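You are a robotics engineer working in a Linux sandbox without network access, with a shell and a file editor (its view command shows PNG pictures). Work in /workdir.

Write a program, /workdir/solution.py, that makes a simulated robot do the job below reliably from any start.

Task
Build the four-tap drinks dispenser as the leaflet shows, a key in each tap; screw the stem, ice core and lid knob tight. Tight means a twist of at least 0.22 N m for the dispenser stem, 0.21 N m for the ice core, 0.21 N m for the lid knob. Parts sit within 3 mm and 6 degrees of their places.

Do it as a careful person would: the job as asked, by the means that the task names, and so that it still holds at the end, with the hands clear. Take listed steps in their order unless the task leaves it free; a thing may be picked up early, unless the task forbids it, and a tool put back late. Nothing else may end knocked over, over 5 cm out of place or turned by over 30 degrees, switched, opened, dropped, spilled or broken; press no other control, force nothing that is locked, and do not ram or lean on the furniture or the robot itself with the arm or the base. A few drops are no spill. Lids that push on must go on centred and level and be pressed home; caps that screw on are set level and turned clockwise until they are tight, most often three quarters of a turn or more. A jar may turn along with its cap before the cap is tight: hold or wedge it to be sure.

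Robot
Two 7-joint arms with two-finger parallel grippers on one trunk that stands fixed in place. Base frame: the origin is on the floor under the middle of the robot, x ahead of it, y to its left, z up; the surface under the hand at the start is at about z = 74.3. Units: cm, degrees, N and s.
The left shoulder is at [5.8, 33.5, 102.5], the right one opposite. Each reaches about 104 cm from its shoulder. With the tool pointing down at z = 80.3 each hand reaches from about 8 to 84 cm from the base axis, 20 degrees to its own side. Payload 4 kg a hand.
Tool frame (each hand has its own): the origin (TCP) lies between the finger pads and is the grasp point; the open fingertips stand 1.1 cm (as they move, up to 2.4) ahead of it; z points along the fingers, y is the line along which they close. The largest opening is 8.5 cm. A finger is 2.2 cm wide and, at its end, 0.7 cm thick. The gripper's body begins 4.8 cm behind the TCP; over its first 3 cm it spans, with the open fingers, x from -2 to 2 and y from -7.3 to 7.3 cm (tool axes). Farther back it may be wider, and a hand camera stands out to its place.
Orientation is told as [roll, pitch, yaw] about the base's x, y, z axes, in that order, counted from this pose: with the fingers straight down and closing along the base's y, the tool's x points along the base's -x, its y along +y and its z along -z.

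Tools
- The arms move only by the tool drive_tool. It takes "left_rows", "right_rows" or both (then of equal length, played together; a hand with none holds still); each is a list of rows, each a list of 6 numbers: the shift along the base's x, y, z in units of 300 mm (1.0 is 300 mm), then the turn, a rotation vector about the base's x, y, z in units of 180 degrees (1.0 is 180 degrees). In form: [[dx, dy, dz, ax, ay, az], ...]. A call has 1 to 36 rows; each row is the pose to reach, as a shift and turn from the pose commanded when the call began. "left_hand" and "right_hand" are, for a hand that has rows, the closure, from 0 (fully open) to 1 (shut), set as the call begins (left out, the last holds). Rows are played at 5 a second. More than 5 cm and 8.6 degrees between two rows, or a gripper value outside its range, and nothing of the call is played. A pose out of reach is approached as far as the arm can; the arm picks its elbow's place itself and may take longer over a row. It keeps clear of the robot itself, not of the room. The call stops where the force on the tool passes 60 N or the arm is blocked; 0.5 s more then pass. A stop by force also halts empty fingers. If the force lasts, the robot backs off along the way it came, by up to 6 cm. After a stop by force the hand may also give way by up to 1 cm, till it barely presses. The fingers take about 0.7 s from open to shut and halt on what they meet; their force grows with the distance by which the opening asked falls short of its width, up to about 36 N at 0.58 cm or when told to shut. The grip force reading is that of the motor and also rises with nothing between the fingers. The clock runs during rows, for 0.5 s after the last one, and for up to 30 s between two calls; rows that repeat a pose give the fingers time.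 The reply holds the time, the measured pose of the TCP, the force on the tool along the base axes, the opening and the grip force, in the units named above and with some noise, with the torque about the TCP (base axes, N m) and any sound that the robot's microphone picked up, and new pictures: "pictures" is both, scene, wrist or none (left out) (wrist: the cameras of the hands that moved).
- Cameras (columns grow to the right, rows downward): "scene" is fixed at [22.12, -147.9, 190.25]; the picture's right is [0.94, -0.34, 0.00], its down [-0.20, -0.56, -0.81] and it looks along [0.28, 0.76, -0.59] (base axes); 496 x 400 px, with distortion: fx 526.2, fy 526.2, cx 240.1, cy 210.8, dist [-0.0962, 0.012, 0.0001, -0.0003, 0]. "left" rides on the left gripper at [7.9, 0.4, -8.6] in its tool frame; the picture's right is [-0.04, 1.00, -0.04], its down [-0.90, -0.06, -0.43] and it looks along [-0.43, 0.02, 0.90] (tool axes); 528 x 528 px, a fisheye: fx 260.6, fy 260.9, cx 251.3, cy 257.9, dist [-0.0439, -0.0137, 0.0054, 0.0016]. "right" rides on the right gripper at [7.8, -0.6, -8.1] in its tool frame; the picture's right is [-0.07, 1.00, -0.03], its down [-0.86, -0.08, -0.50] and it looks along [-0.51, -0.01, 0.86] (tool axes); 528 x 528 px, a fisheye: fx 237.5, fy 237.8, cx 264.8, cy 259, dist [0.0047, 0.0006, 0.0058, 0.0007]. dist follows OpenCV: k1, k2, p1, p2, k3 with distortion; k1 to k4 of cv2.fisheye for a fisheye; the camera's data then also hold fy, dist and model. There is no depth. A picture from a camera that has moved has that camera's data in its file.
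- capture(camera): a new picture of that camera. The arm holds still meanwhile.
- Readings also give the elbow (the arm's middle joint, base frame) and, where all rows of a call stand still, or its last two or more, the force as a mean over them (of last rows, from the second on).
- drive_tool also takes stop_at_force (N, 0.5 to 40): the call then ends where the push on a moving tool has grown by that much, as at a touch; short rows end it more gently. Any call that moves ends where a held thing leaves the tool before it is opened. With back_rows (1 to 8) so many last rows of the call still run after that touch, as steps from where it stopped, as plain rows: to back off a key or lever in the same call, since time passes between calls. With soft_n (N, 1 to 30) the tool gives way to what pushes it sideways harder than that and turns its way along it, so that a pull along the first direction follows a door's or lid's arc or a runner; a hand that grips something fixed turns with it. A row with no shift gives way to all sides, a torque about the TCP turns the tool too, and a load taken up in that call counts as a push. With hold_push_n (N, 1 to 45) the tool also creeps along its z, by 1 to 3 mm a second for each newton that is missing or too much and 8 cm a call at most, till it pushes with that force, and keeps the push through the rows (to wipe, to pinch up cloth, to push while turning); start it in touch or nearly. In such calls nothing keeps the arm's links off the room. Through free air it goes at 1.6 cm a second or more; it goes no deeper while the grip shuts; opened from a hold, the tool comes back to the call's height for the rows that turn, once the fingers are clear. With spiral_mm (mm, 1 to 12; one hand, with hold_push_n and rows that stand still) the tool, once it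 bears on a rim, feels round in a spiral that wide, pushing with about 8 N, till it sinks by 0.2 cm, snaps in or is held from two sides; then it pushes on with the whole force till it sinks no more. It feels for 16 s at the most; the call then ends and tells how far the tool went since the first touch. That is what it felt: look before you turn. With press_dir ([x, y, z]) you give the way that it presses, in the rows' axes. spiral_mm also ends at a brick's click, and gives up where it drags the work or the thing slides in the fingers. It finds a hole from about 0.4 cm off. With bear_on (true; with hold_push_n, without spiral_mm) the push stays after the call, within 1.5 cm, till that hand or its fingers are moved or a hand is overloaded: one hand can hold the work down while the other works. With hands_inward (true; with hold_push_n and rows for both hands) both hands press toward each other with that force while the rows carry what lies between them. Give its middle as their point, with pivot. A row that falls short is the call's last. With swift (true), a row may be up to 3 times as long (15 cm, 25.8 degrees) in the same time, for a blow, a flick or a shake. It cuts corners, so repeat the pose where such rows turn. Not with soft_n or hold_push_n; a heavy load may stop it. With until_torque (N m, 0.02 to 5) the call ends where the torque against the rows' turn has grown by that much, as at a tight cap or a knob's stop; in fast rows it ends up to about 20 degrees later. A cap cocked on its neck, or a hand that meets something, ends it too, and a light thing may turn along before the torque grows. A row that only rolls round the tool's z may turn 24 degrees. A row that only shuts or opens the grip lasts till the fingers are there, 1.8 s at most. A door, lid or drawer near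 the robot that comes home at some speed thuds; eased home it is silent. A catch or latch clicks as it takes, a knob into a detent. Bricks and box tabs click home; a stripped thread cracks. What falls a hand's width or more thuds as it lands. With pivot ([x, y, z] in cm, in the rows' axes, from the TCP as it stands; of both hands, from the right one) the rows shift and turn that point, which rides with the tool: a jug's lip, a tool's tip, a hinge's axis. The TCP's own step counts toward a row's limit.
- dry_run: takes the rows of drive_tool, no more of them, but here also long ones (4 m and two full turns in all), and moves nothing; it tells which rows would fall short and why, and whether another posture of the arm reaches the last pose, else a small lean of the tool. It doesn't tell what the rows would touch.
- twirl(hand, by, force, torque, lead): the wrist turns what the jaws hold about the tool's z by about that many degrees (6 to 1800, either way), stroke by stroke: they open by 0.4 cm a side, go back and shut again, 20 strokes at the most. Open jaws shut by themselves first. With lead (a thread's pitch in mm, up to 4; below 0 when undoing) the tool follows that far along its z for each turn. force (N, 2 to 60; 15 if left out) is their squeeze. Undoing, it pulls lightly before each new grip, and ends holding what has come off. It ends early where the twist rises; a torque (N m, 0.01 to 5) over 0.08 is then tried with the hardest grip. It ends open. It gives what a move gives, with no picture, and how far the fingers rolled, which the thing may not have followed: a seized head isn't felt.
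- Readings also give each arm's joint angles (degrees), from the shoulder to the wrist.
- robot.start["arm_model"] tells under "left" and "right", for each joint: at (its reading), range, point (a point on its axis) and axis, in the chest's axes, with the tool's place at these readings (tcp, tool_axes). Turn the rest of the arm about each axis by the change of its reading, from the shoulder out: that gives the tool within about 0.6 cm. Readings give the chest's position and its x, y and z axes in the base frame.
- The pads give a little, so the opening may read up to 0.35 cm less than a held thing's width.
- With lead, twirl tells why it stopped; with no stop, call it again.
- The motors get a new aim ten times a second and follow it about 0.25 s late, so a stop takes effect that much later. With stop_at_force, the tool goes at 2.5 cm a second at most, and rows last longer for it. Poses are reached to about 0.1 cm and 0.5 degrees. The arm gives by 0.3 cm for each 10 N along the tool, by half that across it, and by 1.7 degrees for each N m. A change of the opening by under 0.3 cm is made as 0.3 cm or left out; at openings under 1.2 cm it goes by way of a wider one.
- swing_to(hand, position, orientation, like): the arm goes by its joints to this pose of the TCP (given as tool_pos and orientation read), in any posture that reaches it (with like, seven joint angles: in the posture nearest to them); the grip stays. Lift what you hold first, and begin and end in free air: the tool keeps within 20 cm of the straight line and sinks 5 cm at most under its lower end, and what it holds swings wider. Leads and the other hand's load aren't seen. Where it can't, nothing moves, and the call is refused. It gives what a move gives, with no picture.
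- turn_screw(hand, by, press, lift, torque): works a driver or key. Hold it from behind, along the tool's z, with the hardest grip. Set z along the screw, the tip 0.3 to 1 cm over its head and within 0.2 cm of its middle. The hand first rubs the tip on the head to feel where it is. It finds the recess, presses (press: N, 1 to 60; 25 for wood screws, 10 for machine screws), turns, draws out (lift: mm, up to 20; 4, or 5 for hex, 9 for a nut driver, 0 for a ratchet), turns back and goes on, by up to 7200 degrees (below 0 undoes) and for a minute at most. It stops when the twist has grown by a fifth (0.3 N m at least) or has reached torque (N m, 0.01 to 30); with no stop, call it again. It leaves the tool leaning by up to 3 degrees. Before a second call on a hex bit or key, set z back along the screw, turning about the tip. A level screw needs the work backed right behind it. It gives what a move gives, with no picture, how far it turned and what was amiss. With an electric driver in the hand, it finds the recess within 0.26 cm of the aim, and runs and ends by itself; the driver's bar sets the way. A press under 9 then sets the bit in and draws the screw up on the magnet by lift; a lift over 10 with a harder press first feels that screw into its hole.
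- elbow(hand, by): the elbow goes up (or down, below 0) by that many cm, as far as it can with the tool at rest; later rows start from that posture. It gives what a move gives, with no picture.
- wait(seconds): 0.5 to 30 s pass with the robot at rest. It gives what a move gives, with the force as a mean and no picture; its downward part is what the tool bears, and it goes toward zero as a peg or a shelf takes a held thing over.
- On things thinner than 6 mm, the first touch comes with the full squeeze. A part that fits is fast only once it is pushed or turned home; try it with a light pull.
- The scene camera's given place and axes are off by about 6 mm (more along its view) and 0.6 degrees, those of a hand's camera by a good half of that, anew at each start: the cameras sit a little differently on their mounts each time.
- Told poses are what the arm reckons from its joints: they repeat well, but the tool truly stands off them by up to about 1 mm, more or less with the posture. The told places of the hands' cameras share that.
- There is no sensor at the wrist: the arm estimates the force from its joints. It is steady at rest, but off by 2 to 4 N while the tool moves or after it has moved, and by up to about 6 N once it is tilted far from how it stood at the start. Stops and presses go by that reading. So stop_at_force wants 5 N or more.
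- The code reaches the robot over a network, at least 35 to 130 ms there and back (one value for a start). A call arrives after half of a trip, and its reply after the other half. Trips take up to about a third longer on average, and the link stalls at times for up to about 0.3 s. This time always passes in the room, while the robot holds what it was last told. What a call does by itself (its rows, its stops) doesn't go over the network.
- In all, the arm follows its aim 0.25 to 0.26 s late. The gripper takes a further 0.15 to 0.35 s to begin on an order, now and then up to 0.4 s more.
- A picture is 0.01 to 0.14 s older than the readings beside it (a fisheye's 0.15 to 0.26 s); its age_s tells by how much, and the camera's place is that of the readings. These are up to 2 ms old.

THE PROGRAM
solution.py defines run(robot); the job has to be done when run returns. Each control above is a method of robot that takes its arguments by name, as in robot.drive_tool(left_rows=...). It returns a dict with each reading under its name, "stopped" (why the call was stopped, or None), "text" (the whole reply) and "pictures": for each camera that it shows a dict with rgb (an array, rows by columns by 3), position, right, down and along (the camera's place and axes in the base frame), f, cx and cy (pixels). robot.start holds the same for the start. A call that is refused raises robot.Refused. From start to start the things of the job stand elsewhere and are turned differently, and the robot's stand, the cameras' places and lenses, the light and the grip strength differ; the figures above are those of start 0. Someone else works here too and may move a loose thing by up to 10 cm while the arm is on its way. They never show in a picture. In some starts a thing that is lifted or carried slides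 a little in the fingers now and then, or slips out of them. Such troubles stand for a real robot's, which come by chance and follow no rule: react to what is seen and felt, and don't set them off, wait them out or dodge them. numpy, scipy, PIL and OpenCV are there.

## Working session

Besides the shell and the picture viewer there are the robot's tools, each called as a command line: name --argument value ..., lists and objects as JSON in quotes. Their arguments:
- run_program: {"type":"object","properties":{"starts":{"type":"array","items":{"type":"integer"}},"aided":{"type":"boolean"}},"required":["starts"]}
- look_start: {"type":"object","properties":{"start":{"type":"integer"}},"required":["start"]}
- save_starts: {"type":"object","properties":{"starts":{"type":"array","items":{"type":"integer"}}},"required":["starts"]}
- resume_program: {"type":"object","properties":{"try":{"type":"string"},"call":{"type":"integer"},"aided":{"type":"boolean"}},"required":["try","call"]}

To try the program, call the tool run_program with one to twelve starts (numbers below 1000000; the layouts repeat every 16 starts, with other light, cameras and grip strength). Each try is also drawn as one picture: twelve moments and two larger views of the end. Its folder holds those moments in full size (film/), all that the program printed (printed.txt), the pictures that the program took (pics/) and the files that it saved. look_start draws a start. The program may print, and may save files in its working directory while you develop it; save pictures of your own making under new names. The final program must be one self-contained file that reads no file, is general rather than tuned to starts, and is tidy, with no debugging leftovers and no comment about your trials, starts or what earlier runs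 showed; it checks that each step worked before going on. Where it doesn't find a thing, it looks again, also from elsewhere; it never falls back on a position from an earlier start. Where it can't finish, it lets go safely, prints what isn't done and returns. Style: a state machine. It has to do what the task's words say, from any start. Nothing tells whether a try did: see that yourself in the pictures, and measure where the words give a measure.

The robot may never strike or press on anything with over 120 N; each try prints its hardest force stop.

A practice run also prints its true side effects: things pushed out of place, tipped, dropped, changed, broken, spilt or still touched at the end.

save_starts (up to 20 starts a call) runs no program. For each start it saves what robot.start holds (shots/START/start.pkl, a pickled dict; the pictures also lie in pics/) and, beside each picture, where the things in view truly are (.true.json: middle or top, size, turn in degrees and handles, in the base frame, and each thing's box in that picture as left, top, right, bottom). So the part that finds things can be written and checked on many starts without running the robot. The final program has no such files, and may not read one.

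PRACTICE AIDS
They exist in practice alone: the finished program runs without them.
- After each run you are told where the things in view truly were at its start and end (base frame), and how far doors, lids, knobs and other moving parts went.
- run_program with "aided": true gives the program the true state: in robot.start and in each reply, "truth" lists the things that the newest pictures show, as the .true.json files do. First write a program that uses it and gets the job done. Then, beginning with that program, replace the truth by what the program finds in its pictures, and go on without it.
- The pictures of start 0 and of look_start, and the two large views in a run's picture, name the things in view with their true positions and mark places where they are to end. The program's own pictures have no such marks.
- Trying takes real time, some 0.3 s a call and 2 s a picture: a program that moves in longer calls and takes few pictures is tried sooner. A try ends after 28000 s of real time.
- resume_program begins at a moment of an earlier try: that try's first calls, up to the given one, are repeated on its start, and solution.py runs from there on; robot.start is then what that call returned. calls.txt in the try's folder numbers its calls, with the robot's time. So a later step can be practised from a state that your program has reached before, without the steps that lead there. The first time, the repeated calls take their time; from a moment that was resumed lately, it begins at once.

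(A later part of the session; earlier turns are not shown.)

```bash
cd /workdir/dev; python t_low.py 042 lid; cat t_low.py; cat lg.py; cat harness.py
```

```text
042 33 [-0.03 -0.07  0.02]  
042 34 [-0.08  0.08  0.55]   | [-0.09  0.08  0.35] F-3.3 6.5 7.1 {'': [-0.04 -0.01 -0.18]}
042 34 [-0.13 -0.06  0.51]   | [-0.15 -0.05  0.37] F3.0 -0.8 8.1 {'': [-0.03 -0.03 -0.11]}
042 34 [0.22 0.03 2.79]   | [-0.08 -0.05  0.55] F-0.8 1.3 3.0 it sank and bears again or is held from two sides{'': [-0.27 -0.08 -2.
042 34 [-0.12 -0.01  0.56]   | [-0.11  0.04  0.55] F0.9 -4.4 10.7 {'': [0.02 0.07 -0.02]}
042 34 [-0.13  0.15  2.84]   | [-0.05  0.06  0.59] F-0.7 1.3 2.0 it sank and bears again or is held from two sides{'': [0.11 -0.11 -2.2
042 34 [-0.01 -0.12  0.77]   | [-0.1  -0.02  0.58] F1.8 2.0 8.0 {'': [-0.09 0.09 -0.17]}
042 34 [0.44 0.09 2.82]   | [0.01 0.01 0.63] F0.2 1.4 1.1 it sank and bears again or is held from two sides{'': [-0.42 -0.08 -2.
042 34 [-6.35 40.02 23.58]   | [-5.98 40.08 21.5 ] F0.7 0.9 0.9 it sank and bears again or is held from two sides{'': [0.37 0.06 -2.07
042 34 [-0.07 -0.02  2.42]   | [-0.12 -0.12  0.22] F-0.1 3.2 7.9 {'': [-0.04 -0.08 -0.23]}
042 34 [0.11 0.02 2.51]   | [ 0.03 -0.13 -0.04] F-1.1 2.0 1.8 it sank and bears again or is held from two sides{'': [-0.08 -0.19 -2.
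042 35 [-0.08  0.    0.01]  
042 36 [ 0.   -0.01  0.6 ]   | [0.01 0.13 0.35] F-4.5 -1.1 6.1 {'': [-0.01 0.13 -0.23]}
042 36 [0.1  0.01 0.  ]  
042 37 [-0.07 -0.14  0.41]   | [-0.18 -0.14  0.34] F8.5 1.5 4.7 {'': [-0.09 0.0 -0.04]}
042 37 [ 0.01 -0.03  2.81]   | [0.03 0.05 0.52] F3.5 -0.2 5.2 {'': [0.04 0.1 -0.04]}
042 37 [0.14 0.12 2.86]   | [ 0.02 -0.14  0.51] F0.4 -0.2 0.0 it sank and bears again or is held from two sides{'': [-0.1 -0.27 -2.3
042 37 [-0.04 -0.09  0.54]   | [-0.   -0.07  0.53] F-2.0 -6.9 6.1 {'': [0.06 0.06 -0.01]}
042 37 [-0.14 -0.02  2.95]   | [ 0.04 -0.07  0.66] F0.5 0.2 -1.4 it sank and bears again or is held from two sides{'': [0.14 -0.11 -2.2
042 37 [ 0.22 -0.15  2.94]   | [ 0.02 -0.04  0.64] F0.0 0.1 -0.7 it sank and bears again or is held from two sides{'': [-0.19 0.1 -2.29
042 37 [0.25 0.22 2.94]   | [0.06 0.01 0.65] F0.8 -0.9 -0.9 it sank and bears again or is held from two sides{'': [-0.17 -0.22 -2.
042 37 [-16.62  50.52  24.26]   | [-16.27  50.81  22.02] F1.1 0.9 -1.3 it sank and bears again or is held from two sides{'': [0.38 0.28 -2.24
042 37 [ 0.03 -0.03  0.18]  
042 38 [-0.   -0.01  2.76]   | [-0.05 -0.14  0.27] F1.0 0.0 5.0 {'': [-0.07 -0.14 -0.1]}
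042 39 [0.11 0.07 2.6 ]   | [-0.22 -0.16  0.  ] F2.3 -0.4 1.0 it sank and bears again or is held from two sides{'': [-0.34 -0.23 -2.
042 42 [ 0.04 -0.07  2.47]   | [-0.14 -0.08  0.02] F4.3 0.5 9.3 {'': [-0.13 -0.08 0.0]}
042 43 [ 0.05  0.02 -0.01]  
042 44 [-0.03 -0.03  0.4 ]   | [-0.02 -0.09  0.32] F0.6 7.8 7.1 {'': [0.01 -0.08 -0.07]}
042 44 [ 0.08  0.04 -0.  ]  
042 46 [ 0.01 -0.01  0.02]  
"""t_low.py glob kind: heights over home at each stop while lowering"""
from lab import *
import sys,re
kind=sys.argv[2]
for d in sorted(glob.glob(f'/workdir/runs/{sys.argv[1]}_*')):
    run=os.path.basename(d)
    try: P=pk(run)
    except Exception: continue
    L={int(m[1]):l for l in open(d+'/log.txt') if (m:=re.match(r'\s+c(\d+) ',l))}
    for n,s in enumerate(P[:-1]):
        if s['kind']==kind and s['state']=='aim' and s['goal'][2,3]>s['z']+1 and s['held'] is not None:
            nx=P[n+1]; held=nx['held'] if nx['held'] is not None else s['held']
            home=nx['goal']@np.linalg.inv(held); out=[]
            for c in range(s['call']+1,nx['call']):
                l=L[c]
                if 'stop_at_force' in l or 'spiral' in l:
                    pos=np.array(re.search(r'\} \[([^\]]*)\]',l)[1].split(),float); F=re.search(r'F\[([^\]]*)\]',l)[1]
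                    t=l.split('] ')[-1]; t=re.sub(r'stopped in row \d+ \(\w+ hand\): |the force on the tool.*|the \w+ tool went since the first touch|; the commanded[^{]*','',t).strip()
                    out.append(f"{pos-home[:3,3]} {'F'+F if 'spiral' in l else ''} {t[:70]}")
            if out: print(run[:3],run[9:],' | '.join(out))
"""lg.py run pattern before after [nth]: compact log lines round the nth match"""
import sys,re
run,pat,b,a=sys.argv[1:5]; n=int(sys.argv[5]) if len(sys.argv)>5 else 0
L=open(f"/workdir/runs/{run.replace('_','_start')}/log.txt").read().split('\n')
i=[k for k,l in enumerate(L) if re.search(pat,l)][n]
for l in L[max(0,i-int(b)):i+int(a)+1]:
    if '-q' not in sys.argv: l=re.sub(r' q\[.*? (-?\d+)\]',r' q\1',l)
    l=re.sub(r'stopped in row (\d+) \(\w+ hand\): ',r'STOP\1 ',l); l=re.sub(r"[{}']| t\d+\.\d|; the commanded.*|stop_at_|hold_|until_",'',l)
    print(re.sub(' +',' ',l)[:190])


# ================================================================ practice harness (not part of the program)
import pickle, os, traceback, time as _time
_LOG = open('log.txt', 'w', buffering=1)
_NAMES = {'dispenser foot':'foot','tap key':'key','rubber seal':'seal','glass globe':'globe','strainer ring':'strainer','dispenser lid':'lid','dispenser stem':'stem','lid knob':'knob'}
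np.set_printoptions(precision=2, suppress=True, linewidth=200)
import builtins
def _log(*a): builtins.print(*a, file=_LOG)
def print(t):
    _log('PRINT', t)
    if t.startswith(('Not done', 'The disp')): builtins.print(t[:40])
_ST = dict(n=0, shots=0, b=None, state='', truth=None)
_call = Body.call
def call(self, control, **a):
    _ST['n'] += 1
    try: return _call(self, control, **a)
    finally:
        r = self.reply; h = a.get('hand') or ('right' if 'right_rows' in a else 'left')
        if r.get('pictures'): _ST['truth'] = r.get('truth')
        extra = {k: v for k, v in r.items() if not k.startswith(('left', 'right', 'chest', 'time_s', 'text', 'truth', 'pictures', 'stopped', 'stops so', 'arm_model'))}
        opts = {k: v for k, v in a.items() if not k.startswith(('left', 'right', 'pictures', 'hand', 'like', 'position', 'orientation'))}
        _log(f"   c{_ST['n']} t{r['time_s']} {h[0]} {len(a.get(h + '_rows', [])) or control} {opts or ''} {r[h + '_tool_pos']} {r[h + '_orientation']} F{r[h + '_ft_force']} T{r[h + '_ft_torque']} g{r[h + '_finger_gap']}/{r[h + '_grasp_force']} q{np.round(r[h + '_joint angles']).astype(int).tolist()} {r['stopped'] or ''} {extra or ''}".replace(', ', ' '))
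Body.call = call
_view = Arm.view
def view(self):
    b = _ST['b']; v = _view(self); v.number = _ST['shots']; _ST['shots'] += 1
    with open('shots.pk', 'ab') as f:
        pickle.dump(dict(side=self.side, picture=dict(self.body.reply['pictures'][self.side]), tool=self.pose, gap=self.gap, truth=self.body.reply.get('truth'), mount=self.mount.copy(), state=_ST['state'], call=_ST['n'],
                         kind=b.move.thing.kind if b.move else None, held=b.held, goal=b.move.goal if b.move else None, size=b.scene.size if b.scene else 1, z=b.scene.table.z if b.scene else 0,
                         things=[(t.kind, t.pose, 'b' if t in b.scene.built else 'l' if t in b.scene.loose else 'f', bool(b.move) and t is b.move.thing) for t in b.scene.things] if b.scene else []), f)
    return v
Arm.view = view
def _err(t):
    c = [x for x in _ST['truth'] or [] if _NAMES.get(x['name'], x['name']) == t.kind]
    if not c: return ''
    x = min(c, key=lambda x: np.linalg.norm(x['centre'] - t.middle))
    return f"err{t.middle - x['centre']} tilt {x['tilt']}"
_settle = settle
def settle(thing, views, *a, **k):
    r = _settle(thing, views, *a, **k)
    if _ST['state'] not in ('survey', 'find') and (not _ST.get('rev') or r.match < .3): _log(f"   fit v{[v.number for v in views]} {r.kind} m{r.match:.2f} d{r.at - thing.at} {_err(r)}")
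    return r
_review = Scene.review
def review(self, *a):
    _ST['rev'] = 1; _review(self, *a); _ST['rev'] = 0
Scene.review = review
_refit = refit_held
def refit_held(thing, view, *a):
    r = _refit(thing, view, *a); R = view.tool[:3, :3]
    _log(f"   hold v{view.number} {r.kind} m{match(thing, [view]):.2f} {_err(thing)}" + ('' if r is thing else f" SLID m{r.match:.2f} d{(r.middle - thing.middle) @ R} a{turn_vector(r.pose[:3, :3] @ thing.pose[:3, :3].T) @ R} {_err(r)}"))
    return r
def _wrap(name):
    f = getattr(Builder, name)
    def g(self):
        _ST['b'] = self; _ST['state'] = name; t0 = _time.process_time()
        try: r = f(self)
        except Exception as e:
            _log(f'!! {name} {self.step.kind}: {e!r}')
            if not isinstance(e, Setback): _log(traceback.format_exc())
            raise
        m = self.move
        if name == 'survey': _log('SURVEY', round(self.scene.size, 3), round(self.scene.table.z, 2), [a.mount for a in self.body.arms], ' '.join(f'{t.kind[-4:]} {t.match:.2f}' for t in self.scene.things))
        elif name == 'plan' and r is State.APPROACH: _log(f"PLAN {m.thing.kind} {m.arm.side} {m.thing.at} -> {'seat' if m.to_seat else 'spot'} {m.goal[:3, 3]} tilt {np.linalg.norm(yaw_and_tilt(m.grip)[1]):.0f} cost {m.cost:.1f}")
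        elif name in ('find', 'recover'): _log(f' {name.upper()} -> {r.name} cpu {_time.process_time() - t0:.0f}')
        return r
    setattr(Builder, name, g)
for _s in State:
    if hasattr(Builder, _s.name.lower()): _wrap(_s.name.lower())
_regain = Scene.regain
def regain(self, views):
    before = list(self.things); _regain(self, views)
    for t in self.things:
        if t not in before: _log(f" FOUND v{[v.number for v in views]} {t.kind} m{t.match:.2f} lean {lean(t.pose):.0f} rise {t.floor - self.table.z:.1f} {_err(t)}")
Scene.regain = regain
_play = Body.play
def play(self, paths, pictures='none', **o):
    b = _ST['b']
    if 'rng' not in _ST:
        _ST['rng'] = np.random.default_rng(int(np.asarray(self.robot.start['pictures']['scene']['rgb']).sum())); _ST['drops'] = list(_ST['rng'].permutation(_DROPS))[:_NDROPS]
    if _ST['state'] == 'aim' and b.move.thing.kind in _ST['drops'] and lean(b.origin) < 4 and len(paths[b.arm]) > 6:
        rng, arm, path = _ST['rng'], b.arm, paths[b.arm]; _ST['drops'].remove(b.move.thing.kind)
        k = int(rng.integers(2, min(9, len(path) - 2)))
        tip = turned(path[k], heading(rng.uniform(0, 360)) * rng.choice([0, 8, 20]))
        _play(self, {arm: path[:k + 1] + straight(path[k], tip)})
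        arm.ask_gap(b.move.width + 1.5)
        try: _play(self, {arm: [shifted(tip, (path[k + 1] - path[k])[:3, 3] * s) for s in (0.5, 1, 1.5)] + [shifted(tip, (path[k + 1] - path[k])[:3, 3] * 1.5)] * 3})
        except Slipped: pass
        _log(f'DROP {b.move.thing.kind} row {k} from {b.carried().at}')
        raise Slipped('dropped')
    return _play(self, paths, pictures, **o)
Body.play = play
_rk = Scene.review_keys
def review_keys(self, views):
    _ST['state'] = 'find'; _rk(self, views); _ST['state'] = 'inspect'; ring = self.named('tap ring'); T = _ST['truth'] or []
    r = [t for t in T if t['name'] == 'tap ring']
    _log(f" KEYS v{[v.number for v in views]} ring {wrap(bearing(ring.pose[:3, 0]) - r[0]['yaw'], 90) if r else 0:.1f}", *[f"{bearing(k.at - ring.at):.0f}:{wrap(bearing(k.pose[:3, 0]) - bearing(ring.pose[:3, 0]), 90):.1f}/" + ''.join(f"{wrap(t['yaw'] - r[0]['yaw'], 90):.0f}" for t in T if r and t['name'] == 'tap key' and np.linalg.norm(t['centre'] - k.middle) < 1) for k in self.built if k.kind == 'key'])
Scene.review_keys = review_keys
```

```bash
cd /workdir/dev; cat src/70_plan.py
```

```text
# ---------------------------------------------------------------- the leaflet

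@dataclass(frozen=True)
class Part:
    """How a kind of part is held and where it goes, at the nominal size."""
    kind: str
    seat: float          # its bottom over the table once it is in place
    entry: float         # its bottom over the table where it can first catch on the way down
    support: str         # the built part by which it is aimed
    width: float         # what the fingers close on
    tips: float          # how far over its bottom the fingertips stay
    tilt: float = 45.0   # how far the hand may be tilted as it sets the part in
    rim: float = 0.0     # the radius at which it is pinched by its wall
    waist: tuple = ()    # when it lies: how far along it is taken, and its width there
    twist: float = 0.0   # N m to which it is screwed
    weight: float = 3.0  # N
    rub: int = 0         # after so many misses it is rubbed round where it catches, till it sinks
    slack: float = 0.85  # a touch nearer to its seat than this means that it has gone in
    stop: float = -0.6   # how far over its seat the hand stops at the latest; it drops the rest of the way
    play: tuple = (0, 0, 1.3, 0, 15, 0)   # how it can slide and swing in the fingers


NEVER = 99
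LEAFLET = [
    Part("foot", 0.0, 1.0, "", 2.26, 1.75, weight=14.8, rub=NEVER),
    Part("drip pan", 1.55, 5.4, "foot", 0.45, 0.38, tilt=38, rim=8.15, rub=NEVER, play=(0, 0, 0, 8, 8, 8)),
    Part("drip grid", 1.85, 5.4, "foot", 3.6, 1.3),
    Part("stem", 4.07, 5.4, "foot", 3.39, 5.7, tilt=0, waist=(4.1, 3.0), twist=0.22),
    Part("tap ring", 9.6, 13.85, "stem", 4.82, 1.8),
    *[Part("key", 11.5, 13.2, "tap ring", 0.75, 2.15, tilt=30, waist=(2.85, 2.44), rub=NEVER, slack=1.35,
           play=(0,) * 6)] * 4,
    Part("seal", 13.2, 15.65, "tap ring", 4.52, 0.03, tilt=20, rub=4, slack=0.7, stop=0.3),
    Part("globe", 13.7, 15.65, "stem", 0.69, 5.6, tilt=50, rim=4.6, rub=NEVER, play=(0, 0, 1.3, 0, 8, 8)),
    Part("ice core", 14.2, 15.65, "stem", 3.03, 6.2, tilt=0, waist=(5.0, 3.0), twist=0.21),
    Part("strainer", 14.2, 26.1, "ice core", 4.11, 0.45, tilt=0, rub=NEVER, slack=6.35, stop=4.9),
    Part("lid", 21.23, 26.1, "ice core", 2.64, 2.55, slack=0.18),
    Part("knob", 24.97, 26.1, "ice core", 3.0, 1.0, tilt=0, waist=(2.15, 3.0), twist=0.21),
]
PARTS = {part.kind: part for part in LEAFLET}


# ---------------------------------------------------------------- planning

TILTS = (0, 10, 20, 30, 38, 45, 50)
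SIDE_GRIPS = [(1.2, 0), (0.4, 0), (0.4, 25), (0.4, -25)]   # how far past a lying part's axis, and how far round it
END_GRIP_TILTS = (-20, -10, 0, 45)                         # for a key that has to go in beside the globe
OPENING, NARROW_OPENING, NUDGE_GAP = 1.8, 0.8, 0.7
UNWORKABLE = 1000.0


@dataclass
class Transfer:
    """One arm's carrying of one part, to its seat or to a spot on the table."""
    arm: Arm
    thing: Thing
    width: float
    opening: float            # how much wider than the part the fingers come down
    grip: np.ndarray          # the tool's pose in the part's frame
    to_seat: bool
    cost: float
    goal: np.ndarray = None   # the part's pose when it is set down
    drawn: bool = False       # it is slid along the table

    @property
    def works(self):
        return self.cost < UNWORKABLE


def cheapest(moves):
    return min(moves, key=lambda move: move.cost)


def lies(thing):
    return bool(PARTS[thing.kind].waist) and lean(thing.pose) > 45


def pinch(point, width, yaw, tilt, across):
    """The tool's pose with its fingertips down at a point's level, and the point so far off their middle."""
    rise = (1.1 - abs(across)) * abs(math.sin(math.radians(tilt)))
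    return frame(point + rise * UP, tool_axes(yaw, tilt)) @ frame([across, 0, -fingertip(width)])


def grips(thing, most_tilt):
    """The ways to hold a thing: its width there, an array of like tool poses in its frame, and a cost."""
    part, size, folds = PARTS[thing.kind], thing.size, thing.shape.folds
    if lies(thing):
        point, width = thing.point(part.waist[0] * UP), part.waist[1] * size
        for (depth, roll), tilt, side in product(SIDE_GRIPS[:1 if folds else None], range(-50, 51, 10), (90, -90)):
            tips = point - min(depth, point[2] - thing.floor - 0.1) * UP
            pose = pinch(tips, width, bearing(thing.pose[:3, 0]) + side, tilt, np.clip(tilt / 40, -1.1, 1.1))
            pose = turned(pose, roll * thing.pose[:3, 2], point)
            yield width, np.linalg.inv(thing.pose) @ pose[None], (depth < 1) * (4 + abs(tilt) / 5)
        return
    tilts = {sign * tilt for tilt in TILTS for sign in (1, -1 if lean(thing.pose) > 4 else 1) if tilt <= most_tilt}
    for tilt, side in product(sorted(tilts), (1, -1) if part.rim else (0,)):
        grip = pinch(size * np.array([0, side * part.rim, part.tips]), size * part.width, 45 * (folds == 4), tilt,
                     0 if part.rim else np.clip(tilt / 45, -0.55, 0.55))
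        yield size * part.width, yawed(grip, 360 / (folds or 24), np.zeros(3)), 0
    for tilt in END_GRIP_TILTS if thing.kind == "key" else ():
        width = size * part.waist[1]
        yield width, yawed(pinch(size * part.tips * UP, width, 90, tilt, 0.55), 180, np.zeros(3)), 40


def excess(value, start, scale):
    """A cost that is 0 up to start, and 1 at a distance of scale beyond it."""
    return np.maximum((value - start) / scale, 0) ** 2


def strain(arm, poses, lift, weight, balls, pillars, floor):
    """What it costs the arm to stand at each of the poses, over a floor, and to rise from there."""
    burden = arm.burden(poses, weight)
    lowest = (poses[:, 2, :3] @ balls[:, :3].T + poses[:, 2, 3:] - balls[:, 3] - 0.8 * (balls[:, 2] < -4)).min(1)
    cost = excess(burden, EASY_BURDEN, 1.5) + 1.5 * (1 + poses[:, 2, 2])
    cost += UNWORKABLE * ((burden > FULL_BURDEN) | (lowest < floor - 0.1) | (poses[:, 2, 2] > -0.42))
    for rise in (lift, 0):
        reach, forearm, bend, roll = arm.posture(frame(rise * UP) @ poses)
        cost += excess(reach, 66, 4) + excess(reach, 42, -6) + excess(bend, 35, -15) + excess(bend, 95, 12)
        cost += 0.3 * (roll / 100) ** 2 + excess(np.abs(roll), 115, 20)
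        cost += UNWORKABLE * ((reach > FULL_REACH) | (bend < 12) | (bend > 110) | (np.abs(roll) > ROLL_LIMIT))
    pillars = pillars - [0, 0, 0, 2] * (pillars[:, 3:] < floor + 0.3)
    for n in np.nonzero(cost < UNWORKABLE)[0]:
        limb = [np.r_[-WRIST_BACK * UP - k * forearm[n] @ poses[n, :3, :3], 5.0] for k in (7, 14, 21)]
        room = clearance(poses[n:n + 1], np.vstack([balls, limb]), pillars)[0]
        cost[n] += excess(room, 1.6, -0.7) + UNWORKABLE * (room < 0.2)
    return cost


class Planner:
    """Chooses the building site, and for each part an arm, a grip and, if need be, a stop on the way."""

    def __init__(self, scene, arms):
        self.scene, self.arms, self.site = scene, arms, None
        self.failed = []   # tool poses at which a grasp has come to nothing

    def seats(self, kind):
        """Where the next part of this kind may go."""
        scene, support = self.scene, self.scene.named(PARTS[kind].support)
        if kind == "key":
            return [seat for seat in scene.key_seats if all(apart(seat, thing.pose) > 2 for thing in scene.built)]
        return [frame([*(support.at if support else self.site)[:2], scene.table.z + PARTS[kind].seat * scene.size])]

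    def goals(self, kind):
        """An array of the seats, each turned in every way that is allowed."""
        return np.vstack([yawed(seat, 180 if kind == "key" else 15) for seat in self.seats(kind)])

    def seated(self, thing):
        """Whether a part sits in its seat."""
        return (lean(thing.pose) < (2.5 if thing.kind == "lid" else 4)
                and any(np.linalg.norm(thing.at - seat[:3, 3]) < 0.4 for seat in self.seats(thing.kind)))

    def transfer(self, thing, goals=None, to_seat=False, without=()):
        """The cheapest way to carry a thing in one go to one of some goals. Without goals, only to take hold of it."""
        scene, part, moves = self.scene, PARTS[thing.kind], []
        under = [other for other in scene.built if to_seat and LEAFLET.index(PARTS[other.kind]) <= LEAFLET.index(part)]
        beside = scene.pillars([thing, *without, *under])
        around = beside if to_seat and apart(thing.pose, goals[0]) < 1 else scene.pillars([thing, *without])
        lift = max([5.0] + [other.top[2] + 1 - goals[0, 2, 3] for other in under])
        weight = 0 if goals is None else part.weight * scene.size ** 3
        ways = grips(thing, part.tilt if to_seat else TILTS[-1])
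        for arm, opening, (width, holds, extra) in product(self.arms, (OPENING, NARROW_OPENING), ways):
            balls, starts = hand_balls(round(width + opening, 1)), thing.pose @ holds
            costs = strain(arm, starts, 5.0, weight, balls, around, thing.floor) + extra + 5 * (OPENING - opening)
            for pose in self.failed:
                costs += 4 * (np.linalg.norm((starts - pose) * [1, 1, 1, 0.2], axis=(1, 2)) < 1)
            move = Transfer(arm, thing, width, opening, holds[costs.argmin()], to_seat, costs.min())
            if goals is not None and move.works:
                costs = strain(arm, goals @ move.grip, lift, weight, balls, beside, scene.table.z)
                costs += np.abs(arm.posture(goals @ move.grip)[3] - arm.posture(thing.pose @ move.grip)[3]) / 150
                move.goal, move.cost = goals[costs.argmin()], move.cost + costs.min()
            moves.append(move)
        return cheapest(moves)

    def key_moves(self):
        """The moves of the cheapest way to share out the waiting keys among the empty taps."""
        seats = self.seats("key")
        moves = [[self.transfer(key, yawed(seat, 180), True) for seat in seats] for key in self.scene.waiting("key")]
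        sharings = [[row[n] for row, n in zip(moves, order)] for order in permutations(range(len(seats)), len(moves))]
        return min(sharings, key=lambda sharing: sum(move.cost for move in sharing))

    def to_seat(self, thing):
        """The cheapest way to a part's seat; for the tap ring, with what the keys will cost then."""
        if thing.kind != "tap ring":
            return self.transfer(thing, self.goals(thing.kind), True)
        seat = self.seats(thing.kind)[0]
        moves = [self.transfer(thing, yawed(turned(seat, UP * yaw), 90), True) for yaw in range(0, 90, 15)]
        for move in moves:
            if move.works:
                later = Planner(self.scene.with_built(thing, move.goal), self.arms)
                move.cost += sum(min(key.cost, 60) for key in later.key_moves()) / 4
        return cheapest(moves)

    def overreach(self, arm, kind, points, height, tilt):
        """Roughly, the wrist's distance beyond easy reach with a part's bottom at a height over the points."""
        part = PARTS[kind]
        sine, cosine = math.sin(math.radians(tilt)), math.cos(math.radians(tilt))
        length = WRIST_BACK + fingertip(part.width)
        level = np.linalg.norm(points[..., :2] - arm.shoulder[:2], axis=-1) - length * sine * (0.7 if SHAPES[kind].folds else 1)
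        rise = self.scene.table.z + (height + part.tips) * self.scene.size + length * cosine - arm.shoulder[2]
        return np.hypot(level, rise) - EASY_REACH

    def best_site(self):
        """The spot to build on: within reach for every step, and with few parts to clear out of the way."""
        scene, foot = self.scene, self.scene.named("foot")
        spots = np.vstack([foot.at, level_grid((42, -62), (76, 62), 1.0, scene.table.z).reshape(-1, 3)])
        cost = 0.01 * np.linalg.norm(spots - foot.at, axis=1) + 0.5 * (np.arange(len(spots)) > 0)
        cost += excess(scene.table.margin(spots), 9.5, -2) ** 2 + excess(room_at(spots, scene.leaflet), 16, -2)
        for thing in scene.fixtures + [thing for thing in scene.loose if thing is not foot]:
            room = room_at(spots, thing.pillars()) / scene.size
            if thing.kind in ("key block", "seal rest", "key"):
                cost += excess(room, {"key block": 10.2, "seal rest": 8.8, "key": 13.5}[thing.kind], -1.3) ** 2
            else:
                cost += np.minimum(excess(room, self.room_needed(thing) + 2, -2), 1.2)
        top = 0
        for part in dict.fromkeys(LEAFLET):
            thing, ways = scene.named(part.kind), []
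            for arm in self.arms:
                relay = thing is not None and self.overreach(arm, part.kind, thing.at, 5, part.tilt) > 1.5
                beyond = self.overreach(arm, part.kind, spots, top + 1, part.tilt) + TAP_RADIUS * (part.kind == "key")
                ways.append(excess(beyond, -1, 3) ** 2 + relay * (UNWORKABLE if part.kind == "key" else 1.2))
            cost += np.min(ways, axis=0)
            top = max(top, part.seat + SHAPES[part.kind].height)
        return spots[cost.argmin()]

    @staticmethod
    def room_needed(thing):
        """How far from the dispenser's axis a waiting part has to keep."""
        return {"drip pan": 7.7, "drip grid": 9.4, "stem": 9.6, "seal": 9.6}.get(thing.kind, 10.4)

    def in_the_way(self, thing):
        """Whether a waiting part stands too near the site, or has fallen over or onto something."""
        return thing.kind != "key" and (
            room_at(self.site, thing.pillars()) < self.room_needed(thing) * thing.size or lean(thing.pose) > 4
            or (thing.floor > self.scene.table.z + 0.3 and thing.kind != "seal"))

    def set_aside(self, thing, onward=False, lying=False):
        """Stand a thing on a free spot, or lay it there crosswise to the arm.

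        With onward, the spot is one from which it can then be taken to its seat.
        """
        scene, site, part = self.scene, self.site, PARTS[thing.kind]
        model = thing.moved(frame(rotation=turn([thing.shape.leans[0] if lying else 0, 0, 0])))
        spots = level_grid((42, -70), (86, 70), 1.5, scene.table.z).reshape(-1, 3)
        arm = min(self.arms, key=lambda arm: np.linalg.norm(site - arm.shoulder))
        distance = np.linalg.norm(spots - thing.at, axis=1)
        room, margin = room_at(spots, scene.pillars([thing])), scene.table.margin(spots)
        cost = 0.03 * distance + excess(distance, 6, -2) + excess(margin, model.radius + 5, -2)
        cost += excess(room, max(model.radius + 3, 8), -2.5) ** 2
        cost += excess(np.linalg.norm(spots - site, axis=1), 15 + model.radius, -2)
        cost += excess(self.overreach(arm, part.kind, spots, 5, 0 if lying else part.tilt / 2), -3, 3)
        cost += UNWORKABLE * ((np.minimum(room, margin) < model.radius + 1) | (not self.transfer(thing).works))
        moves = []
        while cost.min() < UNWORKABLE and len(moves) < 25 and not any(move.cost < 5 + len(moves) for move in moves):
            spot = spots[cost.argmin()]
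            goals = yawed(model.resting(spot).pose, 15, spot)
            move = self.transfer(thing, goals[np.abs(goals[:, :3, 2] @ heading(bearing(spot - arm.shoulder))) < 0.4])
            if onward and move.works:
                move.cost += self.transfer(thing.moved(move.goal), self.goals(thing.kind), True, [thing]).cost
            move.cost += cost.min()
            moves.append(move)
            cost[np.linalg.norm(spots - spot, axis=1) < 6] = UNWORKABLE
        if moves and cheapest(moves).works:
            return cheapest(moves)
        return self.set_aside(thing, lying=True) if lies(thing) and not lying else None

    def neighbours(self, thing):
        """The parts near a thing that can be set aside."""
        return [other for other in self.scene.loose
                if other is not thing and other.kind != "key" and apart(other.pose, thing.pose) < 22]

    def unblock(self, thing, seats=None):
        """Carry off a neighbour that keeps the hand from a thing, or from a grip that suits one of some seats."""
        def works(*without):
            return self.transfer(thing, seats, seats is not None, without).works

        others = self.neighbours(thing)
        if works() or not works(*others):
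            return None
        others.sort(key=lambda other: (not works(other), apart(other.pose, thing.pose)))
        return next(filter(None, map(self.set_aside, others)), None)

    def draw_nearer(self, thing):
        """Slide a thing toward the shoulder that cannot lift it from so far, or first clear its way."""
        move, radius = self.transfer(thing), thing.radius + 0.8
        if not move.works:
            return None
        inward, pillars = bearing(move.arm.shoulder - thing.at), self.scene.pillars([thing])
        way = max((thing.at + np.outer([1.5, 3], heading(inward + angle)) for angle in (0, -25, 25, -50, 50)),
                  key=lambda points: min(room_at(points, pillars).min(), radius))
        if room_at(way, pillars).min() >= radius:
            return replace(move, goal=frame(way[-1], thing.pose[:3, :3]), drawn=True)
        others = [other for other in self.neighbours(thing) if room_at(way, other.pillars()).min() < radius]
        return next(filter(None, map(self.set_aside, others)), None)

    def next_key(self):
        """The next move that brings a key nearer to a tap."""
        moves = self.key_moves()
        move = min(moves, key=lambda move: (not move.works, np.linalg.norm((move.thing.at - self.site)[:2])))
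        if move.works:
            return move
        return self.unblock(move.thing, self.goals("key")) or self.set_aside(move.thing, onward=True)

    def nudges(self):
        """For each askew key within reach: an arm, and the poses through which the sides of its fingers square it.

        They first brush past the blade's outer end, then press on its face, and draw back.
        """
        nudges, scene = [], self.scene
        for key, seat in scene.askew:
            face, inward = key.moved(seat).point([0, -0.33, 2.75]), seat[:3, 1]
            poses = np.array([turned(pinch(face, NUDGE_GAP, bearing(-side * inward), side * tilt, -1.1 * side),
                                     slant * inward, face)
                              for side, tilt, slant in product((1, -1), (-3, *TILTS), range(-24, 25, 8))])
            costs = np.array([strain(arm, poses, 5.0, 0, hand_balls(NUDGE_GAP), scene.pillars([key]), scene.table.z)
                              for arm in self.arms])
            if costs.min() < UNWORKABLE:
                arm, pose = self.arms[costs.min(1).argmin()], poses[costs.min(0).argmin()]
                aside = math.copysign(2.0, np.prod(key.pose[:3, 0] @ seat[:3, :2]))
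                steps = [(aside, -0.55), (0, -0.55), (0, 0.2), (0, -1.0)]
                nudges.append((arm, [shifted(pose, seat[:3, :2] @ step) for step in steps]))
        return nudges

    def advance(self, kind):
        """The next move that brings a waiting part of this kind nearer to its seat."""
        scene = self.scene
        if scene.built or self.site is None:
            self.site = scene.built[0].at if scene.built else self.best_site()
        for thing in sorted(scene.loose, key=lambda thing: -thing.top[2]):
            if thing.kind != kind and self.in_the_way(thing) and (move := self.set_aside(thing) or self.unblock(thing)):
                return move
        if kind == "key":
            return self.next_key()
        thing = scene.waiting(kind)[0]
        if lean(thing.pose) < 4 and (move := self.to_seat(thing)).works:
            return move
        return self.set_aside(thing, onward=True) or self.unblock(thing) or (self.draw_nearer(thing) if kind == "foot" else None)
```

```bash
cd /workdir/dev; python lg.py 042_34 'PLAN lid' 0 75 | cut -c1-175
```

```text
PLAN lid right [ 71.96 -67.21 74.01] -> seat [ 65.87 -27.04 94.83] tilt 20 cost 0.2
 c238 r 17 [71.56 -67.11 83.06] [-0.2 20.1 164.6] F[-0.1 1.7 1.2] T[-0.16 0.0 0.03] g6.53/0.0 q-1 
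 fit v[100] lid m0.79 d[-0.05 -0.07 0. ] err[-0.09 -0.08 0.02] tilt 0
 c239 r 4 [71.54 -67.14 83.09] [-0.2 20.1 164.6] F[0.1 1.6 1.1] T[-0.2 -0.01 0.06] g4.39/0.1 q-1 
 c240 r 3 force: 12 [71.49 -67.17 79.16] [-0.2 20.1 165.1] F[1.0 0.7 1.7] T[0.18 -0.03 0.22] g4.39/0.0 q-1 
 c241 r 6 [71.43 -67.2 79.19] [0.2 19.9 165.2] F[0.2 1.1 3.2] T[0.07 0.04 0.19] g2.45/40.9 q-2 
 c242 r 4 [71.49 -67.17 82.65] [0.2 19.9 165.2] F[-0.3 0.8 -0.3] T[-0.06 -0.07 0.21] g2.45/41.1 q-1 
 hold v102 lid m0.74 err[-0.16 -0.03 -0.02] tilt 0
 c243 r 15 [59.54 -30.09 105.95] [0.4 20.0 -164.9] F[0.2 1.0 1.1] T[0.04 0.04 0.04] g2.45/41.0 q-4 
 hold v103 lid m0.61 err[-0.07 -0.07 -0.02] tilt 0
 fit v[103] ice core m0.52 d[ 0.17 -0.08 0. ] err[ 0.05 -0.22 -0.03] tilt 0
 c244 r 8 [65.69 -27.16 105.81] [0.3 19.9 -164.5] F[-1.2 1.2 1.2] T[0.0 -0.2 0.07] g2.45/40.7 q-7 
 c245 r 32 force: 6 [65.59 -27.07 100.56] [0.4 20.1 -164.4] F[-1.4 0.6 1.1] T[0.02 -0.13 0.2] g2.41/40.5 q-9 STOP31 the force on the tool changed by as much as was asked
 c246 r 3 push_n: 8 spiral_mm: 3 press_dir: [0 0 -1] [65.58 -27.07 100.36] [1.2 20.3 -163.3] F[-3.3 6.5 7.1] T[-0.04 -0.08 0.11] g2.41/40.7 q-8 the right tool went since the f
!! lower lid: Setback(it caught on the way down)
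PRINT lid, lower: it caught on the way down
 c247 r 4 [65.64 -27.61 105.48] [0.8 19.8 -164.8] F[-0.2 2.0 0.8] T[-0.22 -0.08 -0.01] g2.41/40.6 q-6 
 RECOVER -> AIM cpu 0
 c248 r 8 [59.68 -30.18 105.98] [0.5 19.7 -164.9] F[-0.3 0.5 0.8] T[0.17 -0.05 0.1] g2.41/41.0 q-1 
 hold v104 lid m0.38 err[-0.14 -0.07 -0.09] tilt 4 SLID m0.55 d[ 0.15 0. -0.07] a[-0. 3.8 -0. ] err[-0.03 -0.04 0.02] tilt 4
 fit v[104] ice core m0.65 d[ 0.01 0.21 -0. ] err[ 0.05 -0.01 -0.03] tilt 0
 c249 r 8 [65.81 -26.91 105.69] [0.1 16.2 -164.6] F[-0.4 0.6 1.2] T[-0.01 -0.23 0.19] g2.41/41.2 q-5 
 c250 r 32 force: 6 [65.64 -26.98 100.43] [0.4 16.5 -164.5] F[-1.0 0.1 1.0] T[0.1 -0.18 0.18] g2.41/41.2 q-7 STOP30 the force on the tool changed by as much as was asked
 c251 r 3 push_n: 8 spiral_mm: 3 press_dir: [0 0 -1] [65.62 -26.97 100.29] [0.5 16.8 -165.3] F[3.0 -0.8 8.1] T[-0.14 -0.25 0.17] g2.45/40.6 q-7 the right tool went since the f
!! lower lid: Setback(it caught on the way down)
PRINT lid, lower: it caught on the way down
 c252 r 4 [65.29 -26.69 105.15] [0.4 16.1 -164.9] F[-0.9 0.7 1.3] T[0.11 -0.07 0.22] g2.45/41.1 q-5 
 RECOVER -> AIM cpu 0
 c253 r 9 [59.74 -28.46 105.95] [0.0 15.9 -165.0] F[-0.2 1.2 0.6] T[0.0 0.03 0.17] g2.45/40.9 q-2 
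 hold v105 lid m0.39 err[ 0.02 -0.05 0.07] tilt 2 SLID m0.48 d[ 0.05 0. -0.2 ] a[-0. -0.27 -0. ] err[ 0.01 -0.05 0.28] tilt 2
 fit v[105] ice core m0.65 d[-0.07 -0.05 0. ] err[-0.01 -0.07 -0.03] tilt 0
 c254 r 8 [65.82 -26.93 105.5] [0.3 16.1 -164.9] F[-0.5 1.4 0.7] T[0.11 -0.03 0.0] g2.45/40.5 q-5 
 c255 r 32 force: 6 [65.92 -26.95 102.5] [0.3 16.4 -164.9] F[-0.4 1.7 2.0] T[-0.16 0.06 0.12] g2.45/40.8 q-6 STOP19 the force on the tool changed by as much as was asked
 c256 r 3 push_n: 8 spiral_mm: 3 press_dir: [0 0 -1] [65.62 -27.03 100.26] [0.8 17.2 -164.6] F[-0.8 1.3 3.0] T[-0.15 -0.08 0.12] g2.41/40.7 q-6 STOP3 it sank and bears again o
!! lower lid: Setback(it caught on the way down)
PRINT lid, lower: it caught on the way down
 c257 r 4 [65.64 -27.03 105.63] [0.8 17.2 -164.6] F[-0.5 1.8 0.7] T[0.1 -0.17 0.12] g2.41/40.5 q-4 
 RECOVER -> AIM cpu 0
 c258 r 9 [59.69 -28.47 105.7] [0.0 16.1 -164.8] F[0.0 1.0 1.1] T[-0.03 -0.04 0.1] g2.41/40.7 q-2 
 hold v106 lid m0.45 err[-0.03 -0.05 0.23] tilt 3
 fit v[106] ice core m0.63 d[0.06 0.01 0. ] err[ 0.05 -0.06 -0.03] tilt 0
 c259 r 7 [65.64 -27.01 105.47] [0.0 16.0 -164.8] F[-0.2 1.8 1.1] T[-0.09 -0.02 0.17] g2.41/40.9 q-4 
 c260 r 32 force: 6 [65.64 -26.98 100.27] [0.6 16.7 -164.8] F[0.0 1.4 1.7] T[-0.11 -0.17 0.08] g2.41/40.1 q-6 STOP30 the force on the tool changed by as much as was asked
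 c261 r 3 push_n: 8 spiral_mm: 3 press_dir: [0 0 -1] [65.65 -26.93 100.26] [0.7 16.7 -165.9] F[0.9 -4.4 10.7] T[-0.3 -0.21 0.04] g2.41/40.5 q-7 the right tool went since the f
!! lower lid: Setback(it caught on the way down)
PRINT lid, lower: it caught on the way down
 c262 r 4 [65.5 -26.48 105.11] [0.4 16.4 -164.6] F[-1.2 0.9 0.5] T[0.02 -0.22 0.12] g2.41/40.6 q-4 
 RECOVER -> AIM cpu 0
 c263 r 9 [59.78 -28.44 105.63] [0.0 16.1 -164.7] F[-0.4 1.9 0.5] T[-0.19 -0.17 0.19] g2.41/41.1 q-1 
 hold v107 lid m0.46 err[-0.04 -0.02 0.26] tilt 3 SLID m0.48 d[ 0.03 0. -0.05] a[-0. 0.7 -0. ] err[-0.02 -0.02 0.32] tilt 3
 fit v[107] ice core m0.58 d[-0.06 -0.01 0. ] err[-0.01 -0.07 -0.03] tilt 0
 c264 r 8 [65.72 -26.77 105.45] [0.1 15.5 -165.0] F[-0.6 0.9 0.7] T[-0.13 -0.18 0.04] g2.41/40.5 q-3 
 c265 r 32 force: 6 [65.59 -26.82 102.5] [0.1 15.5 -165.0] F[-1.1 1.5 1.5] T[-0.07 -0.15 0.24] g2.41/41.1 q-4 STOP19 the force on the tool changed by as much as was asked
 c266 r 3 push_n: 8 spiral_mm: 3 press_dir: [0 0 -1] [65.67 -26.91 100.25] [1.0 16.1 -165.9] F[-0.7 1.3 2.0] T[-0.14 -0.17 0.15] g2.41/41.1 q-6 STOP3 it sank and bears again o
!! lower lid: Setback(it caught on the way down)
PRINT lid, lower: it caught on the way down
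 c267 r 4 [65.73 -26.87 105.62] [1.0 16.1 -165.9] F[-0.2 1.0 -0.3] T[-0.05 -0.2 0.24] g2.41/41.1 q-4 
 RECOVER -> AIM cpu 0
 c268 r 9 [59.76 -28.53 105.6] [0.1 15.5 -164.9] F[-0.4 1.5 0.1] T[-0.11 -0.26 0.09] g2.41/40.3 q0 
 hold v108 lid m0.47 err[-0.07 -0.12 0.28] tilt 3
 fit v[108] ice core m0.55 d[0.02 0.01 0. ] err[ 0.01 -0.06 -0.03] tilt 0
 c269 r 8 [65.82 -27.12 105.45] [0.1 15.6 -164.9] F[0.5 1.3 0.3] T[-0.14 0.0 0.09] g2.41/40.5 q-2 
 c270 r 32 force: 6 [65.73 -27.09 100.43] [0.2 15.6 -164.8] F[-0.4 1.1 2.6] T[-0.07 -0.06 0.18] g2.41/41.0 q-3 STOP29 the force on the tool changed by as much as was asked
 c271 r 3 push_n: 8 spiral_mm: 3 press_dir: [0 0 -1] [65.64 -26.99 100.24] [1.0 16.0 -164.1] F[1.8 2.0 8.0] T[-0.19 -0.09 -0.01] g2.41/40.8 q-3 the right tool went since the f
!! lower lid: Setback(it caught on the way down)
PRINT lid, lower: it caught on the way down
 c272 r 4 [65.45 -26.96 105.07] [0.5 15.7 -164.7] F[0.2 0.5 0.4] T[0.0 0.01 0.11] g2.41/41.3 q-2 
 RECOVER -> AIM cpu 0
 c273 r 9 [59.84 -28.44 105.66] [0.4 15.2 -164.8] F[0.3 1.2 1.0] T[0.05 -0.05 0.2] g2.41/40.8 q0 
 hold v109 lid m0.45 err[-0. -0.05 0.24] tilt 3
 fit v[109] ice core m0.60 d[-0.08 -0.07 -0. ] err[-0.07 -0.03 -0.03] tilt 0
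 c274 r 7 [65.94 -26.98 105.45] [0.0 15.4 -164.9] F[-0.7 1.6 1.1] T[-0.14 -0.19 0.12] g2.41/41.2 q-1 
 c275 r 32 force: 6 [66.1 -26.95 102.48] [0.0 15.4 -164.9] F[-0.2 2.0 2.6] T[-0.1 0.06 0.19] g2.41/40.4 q-2 STOP19 the force on the tool changed by as much as was asked
 c276 r 3 push_n: 8 spiral_mm: 3 press_dir: [0 0 -1] [65.67 -27.03 100.29] [-0.5 16.2 -165.0] F[0.2 1.4 1.1] T[-0.05 -0.04 0.19] g2.41/40.6 q-2 STOP3 it sank and bears again o
!! lower lid: Setback(it caught on the way down)
PRINT lid, lower: it caught on the way down
```

```bash
cd /workdir/dev; sed -n 95,179p src/30_shapes.py
```

```text
    def discs(self):
        x, y, z = self.half
        return [np.r_[self.middle + [along, 0, height], UP, 1.1 * y]
                for along in np.linspace(0.6 * y - x, x - 0.6 * y, 2 + int(x)) for height in (-z, z)]


class Shape:
    """A part's form at its nominal size: origin under its middle, z along its axis.

    It looks the same in so many folds about its axis (0: it is round), and after
    a fall it may rest at about these leans, tipped about its x axis, the likeliest first.
    """

    def __init__(self, tint, *solids, folds=0, leans=(12, 24, 36, 48)):
        self.tint, self.solids, self.folds, self.leans = tint, solids, folds, leans
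        self.discs = np.vstack([solid.discs() for solid in solids])
        self.skin = np.vstack([solid.skin() for solid in solids])
        self.radius = float(np.hypot(self.skin[:, 0], self.skin[:, 1]).max())
        self.height = float(self.skin[:, 2].max())
        self.turns = min(15.0, math.degrees(0.5 / self.radius))

    def edges(self, eye):
        points, tangents = (np.vstack(v) for v in zip(*[solid.edges(eye) for solid in self.solids]))
        shown = ~self.hides(points, eye)
        return points[shown], tangents[shown]

    def hides(self, points, eye):
        return np.any([solid.hides(points, eye) for solid in self.solids], axis=0) & (self.tint != GLASS)


# Colours as the logarithms of red over green, of green over blue, and of green.
BRASS, STEEL, BLACK = (0.14, 0.65, 4.9), (0.0, 0.15, 4.8), (0.03, 0.1, 4.15)
RUBBER, GLASS, WOOD = (0.85, 0.2, 4.4), (-0.12, 0.18, 4.8), (0.17, 0.4, 4.95)

LYING = (90, 55, 74, 106)
TAP_RADIUS, TAP_FLOOR = 6.85, 1.9
TAPS = [frame(TAP_RADIUS * heading(a), turn(UP * a)) for a in (0, 90, 180, 270)]

SHAPES = {
    "foot": Shape(BRASS, Lathe(
        [(0, 0), (6.5, 0), (6.5, 0.8), (6.0, 1.4), (1.13, 1.55), (1.13, 3.9), (0.95, 4.05), (0.4, 4.05), (0.4, 5.4),
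         (0, 5.4)], [(6.5, 0), (6.5, 0.8), (1.13, 1.55), (0.95, 4.05), (0.4, 5.4)])),
    "drip pan": Shape(STEEL, Lathe(
        [(1.22, 0), (8.1, 0), (8.4, 1.5), (8.1, 1.5), (7.8, 0.3), (1.22, 0.3)], [(8.4, 1.5), (8.1, 1.5), (1.22, 0.3)])),
    "drip grid": Shape(BLACK, Lathe(
        [(1.25, 0), (7.6, 0), (7.6, 1.15), (1.8, 1.15), (1.8, 2.3), (1.25, 2.3)],
        [(7.6, 1.15), (1.8, 2.3), (1.25, 2.3)])),
    "stem": Shape(BRASS, Lathe(
        [(0, 0), (1.58, 0), (1.58, 0.6), (1.25, 1.5), (1.5, 3.0), (1.5, 5.2), (1.25, 6.1), (1.68, 6.8), (1.68, 7.35),
         (0.45, 7.35), (0.45, 11.6), (0, 11.6)], [(1.58, 0), (1.68, 7.35), (0.42, 11.6)]), leans=LYING),
    "tap ring": Shape(
        STEEL, Lathe([(0.54, 1.8), (2.43, 1.8), (2.43, 3.6), (0.54, 3.6)], [(2.43, 3.6), (0.54, 3.6)]),
        *[Lathe([(0, 0), (0.35, 0), (0.35, 1.3), (0.92, 1.5), (0.92, 3.6), (0.57, 3.6), (0.57, 1.9), (0, 1.9)],
                [(0.92, 3.6), (0.57, 3.6)], tap, outline=False) for tap in TAPS],
        *[Lathe([(0, 0.9), (0.35, 0.9), (0.35, 4.4), (0, 4.4)], (), tap @ frame(2.7 * UP, turn([0, -90, 0])))
          for tap in TAPS], folds=4, leans=(12, 26)),
    "tap": Shape(STEEL, Lathe([(0.57, 1.9), (0.92, 1.9), (0.92, 3.6), (0.57, 3.6)], [(0.92, 3.6), (0.57, 3.6)],
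                              outline=False)),
    "key": Shape(BLACK, Box(1.2, 0.33, 2.15, 3.55, 0.22), Lathe(
        [(0, 0), (0.46, 0), (0.46, 1.8), (0.72, 1.8), (0.72, 2.0), (0, 2.0)], [(0.46, 0), (0.72, 2.0)]),
        folds=2, leans=(104, 81)),
    "seal": Shape(RUBBER, Lathe(
        [(0.54, 0), (2.28, 0), (2.28, 0.5), (0.54, 0.5)], [(2.28, 0), (2.28, 0.5), (0.54, 0.5)])),
    "globe": Shape(GLASS, Lathe(
        [(0.54, 0), (4.8, 0), (4.8, 8.1), (4.45, 8.1), (4.45, 0.5), (0.54, 0.5)],
        [(4.8, 7.55), (4.8, 7.15), (4.45, 0.5), (0.54, 0.5)]), leans=(12, 24, 78, 90, 102)),
    "ice core": Shape(STEEL, Lathe(
        [(0, 0), (1.47, 0), (1.47, 9.25), (0.36, 9.25), (0.36, 11.9), (0, 11.9)],
        [(1.5, 0), (1.42, 9.25), (0.3, 11.9)]), leans=LYING),
    "strainer": Shape(BRASS, Lathe(
        [(1.63, 0), (4.1, 0), (4.1, 0.2), (2.03, 0.2), (2.03, 1.5), (1.63, 1.5)],
        [(4.1, 0.2), (2.03, 0.2), (2.03, 1.5), (1.63, 1.5)])),
    "lid": Shape(BRASS, Lathe(
        [(0.45, 0), (4.3, 0), (4.3, 0.6), (5.05, 0.6), (5.05, 0.9), (3.6, 1.8), (1.32, 2.5), (1.32, 3.7), (0.45, 3.7)],
        [(5.05, 0.9), (1.32, 2.5), (1.32, 3.7), (0.45, 3.7)])),
    "knob": Shape(BLACK, Lathe(
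        [(0, 0), (1.08, 0), (1.08, 1.4), (1.5, 1.7), (1.5, 2.6), (1.1, 2.95), (0, 3.0)],
        [(1.08, 0), (1.5, 1.7), (1.5, 2.6)]), leans=(90, 76, 180)),
    "key block": Shape(WOOD, Box(8.5, 1.9, 0, 1.7), folds=2),
    "seal rest": Shape(WOOD, Lathe([(0, 0), (4.0, 0), (4.0, 1.1), (0, 1.1)])),
}
KEY_SLOTS = [(x, 0, 0.4) for x in (-6.4, -2.13, 2.13, 6.4)]
```

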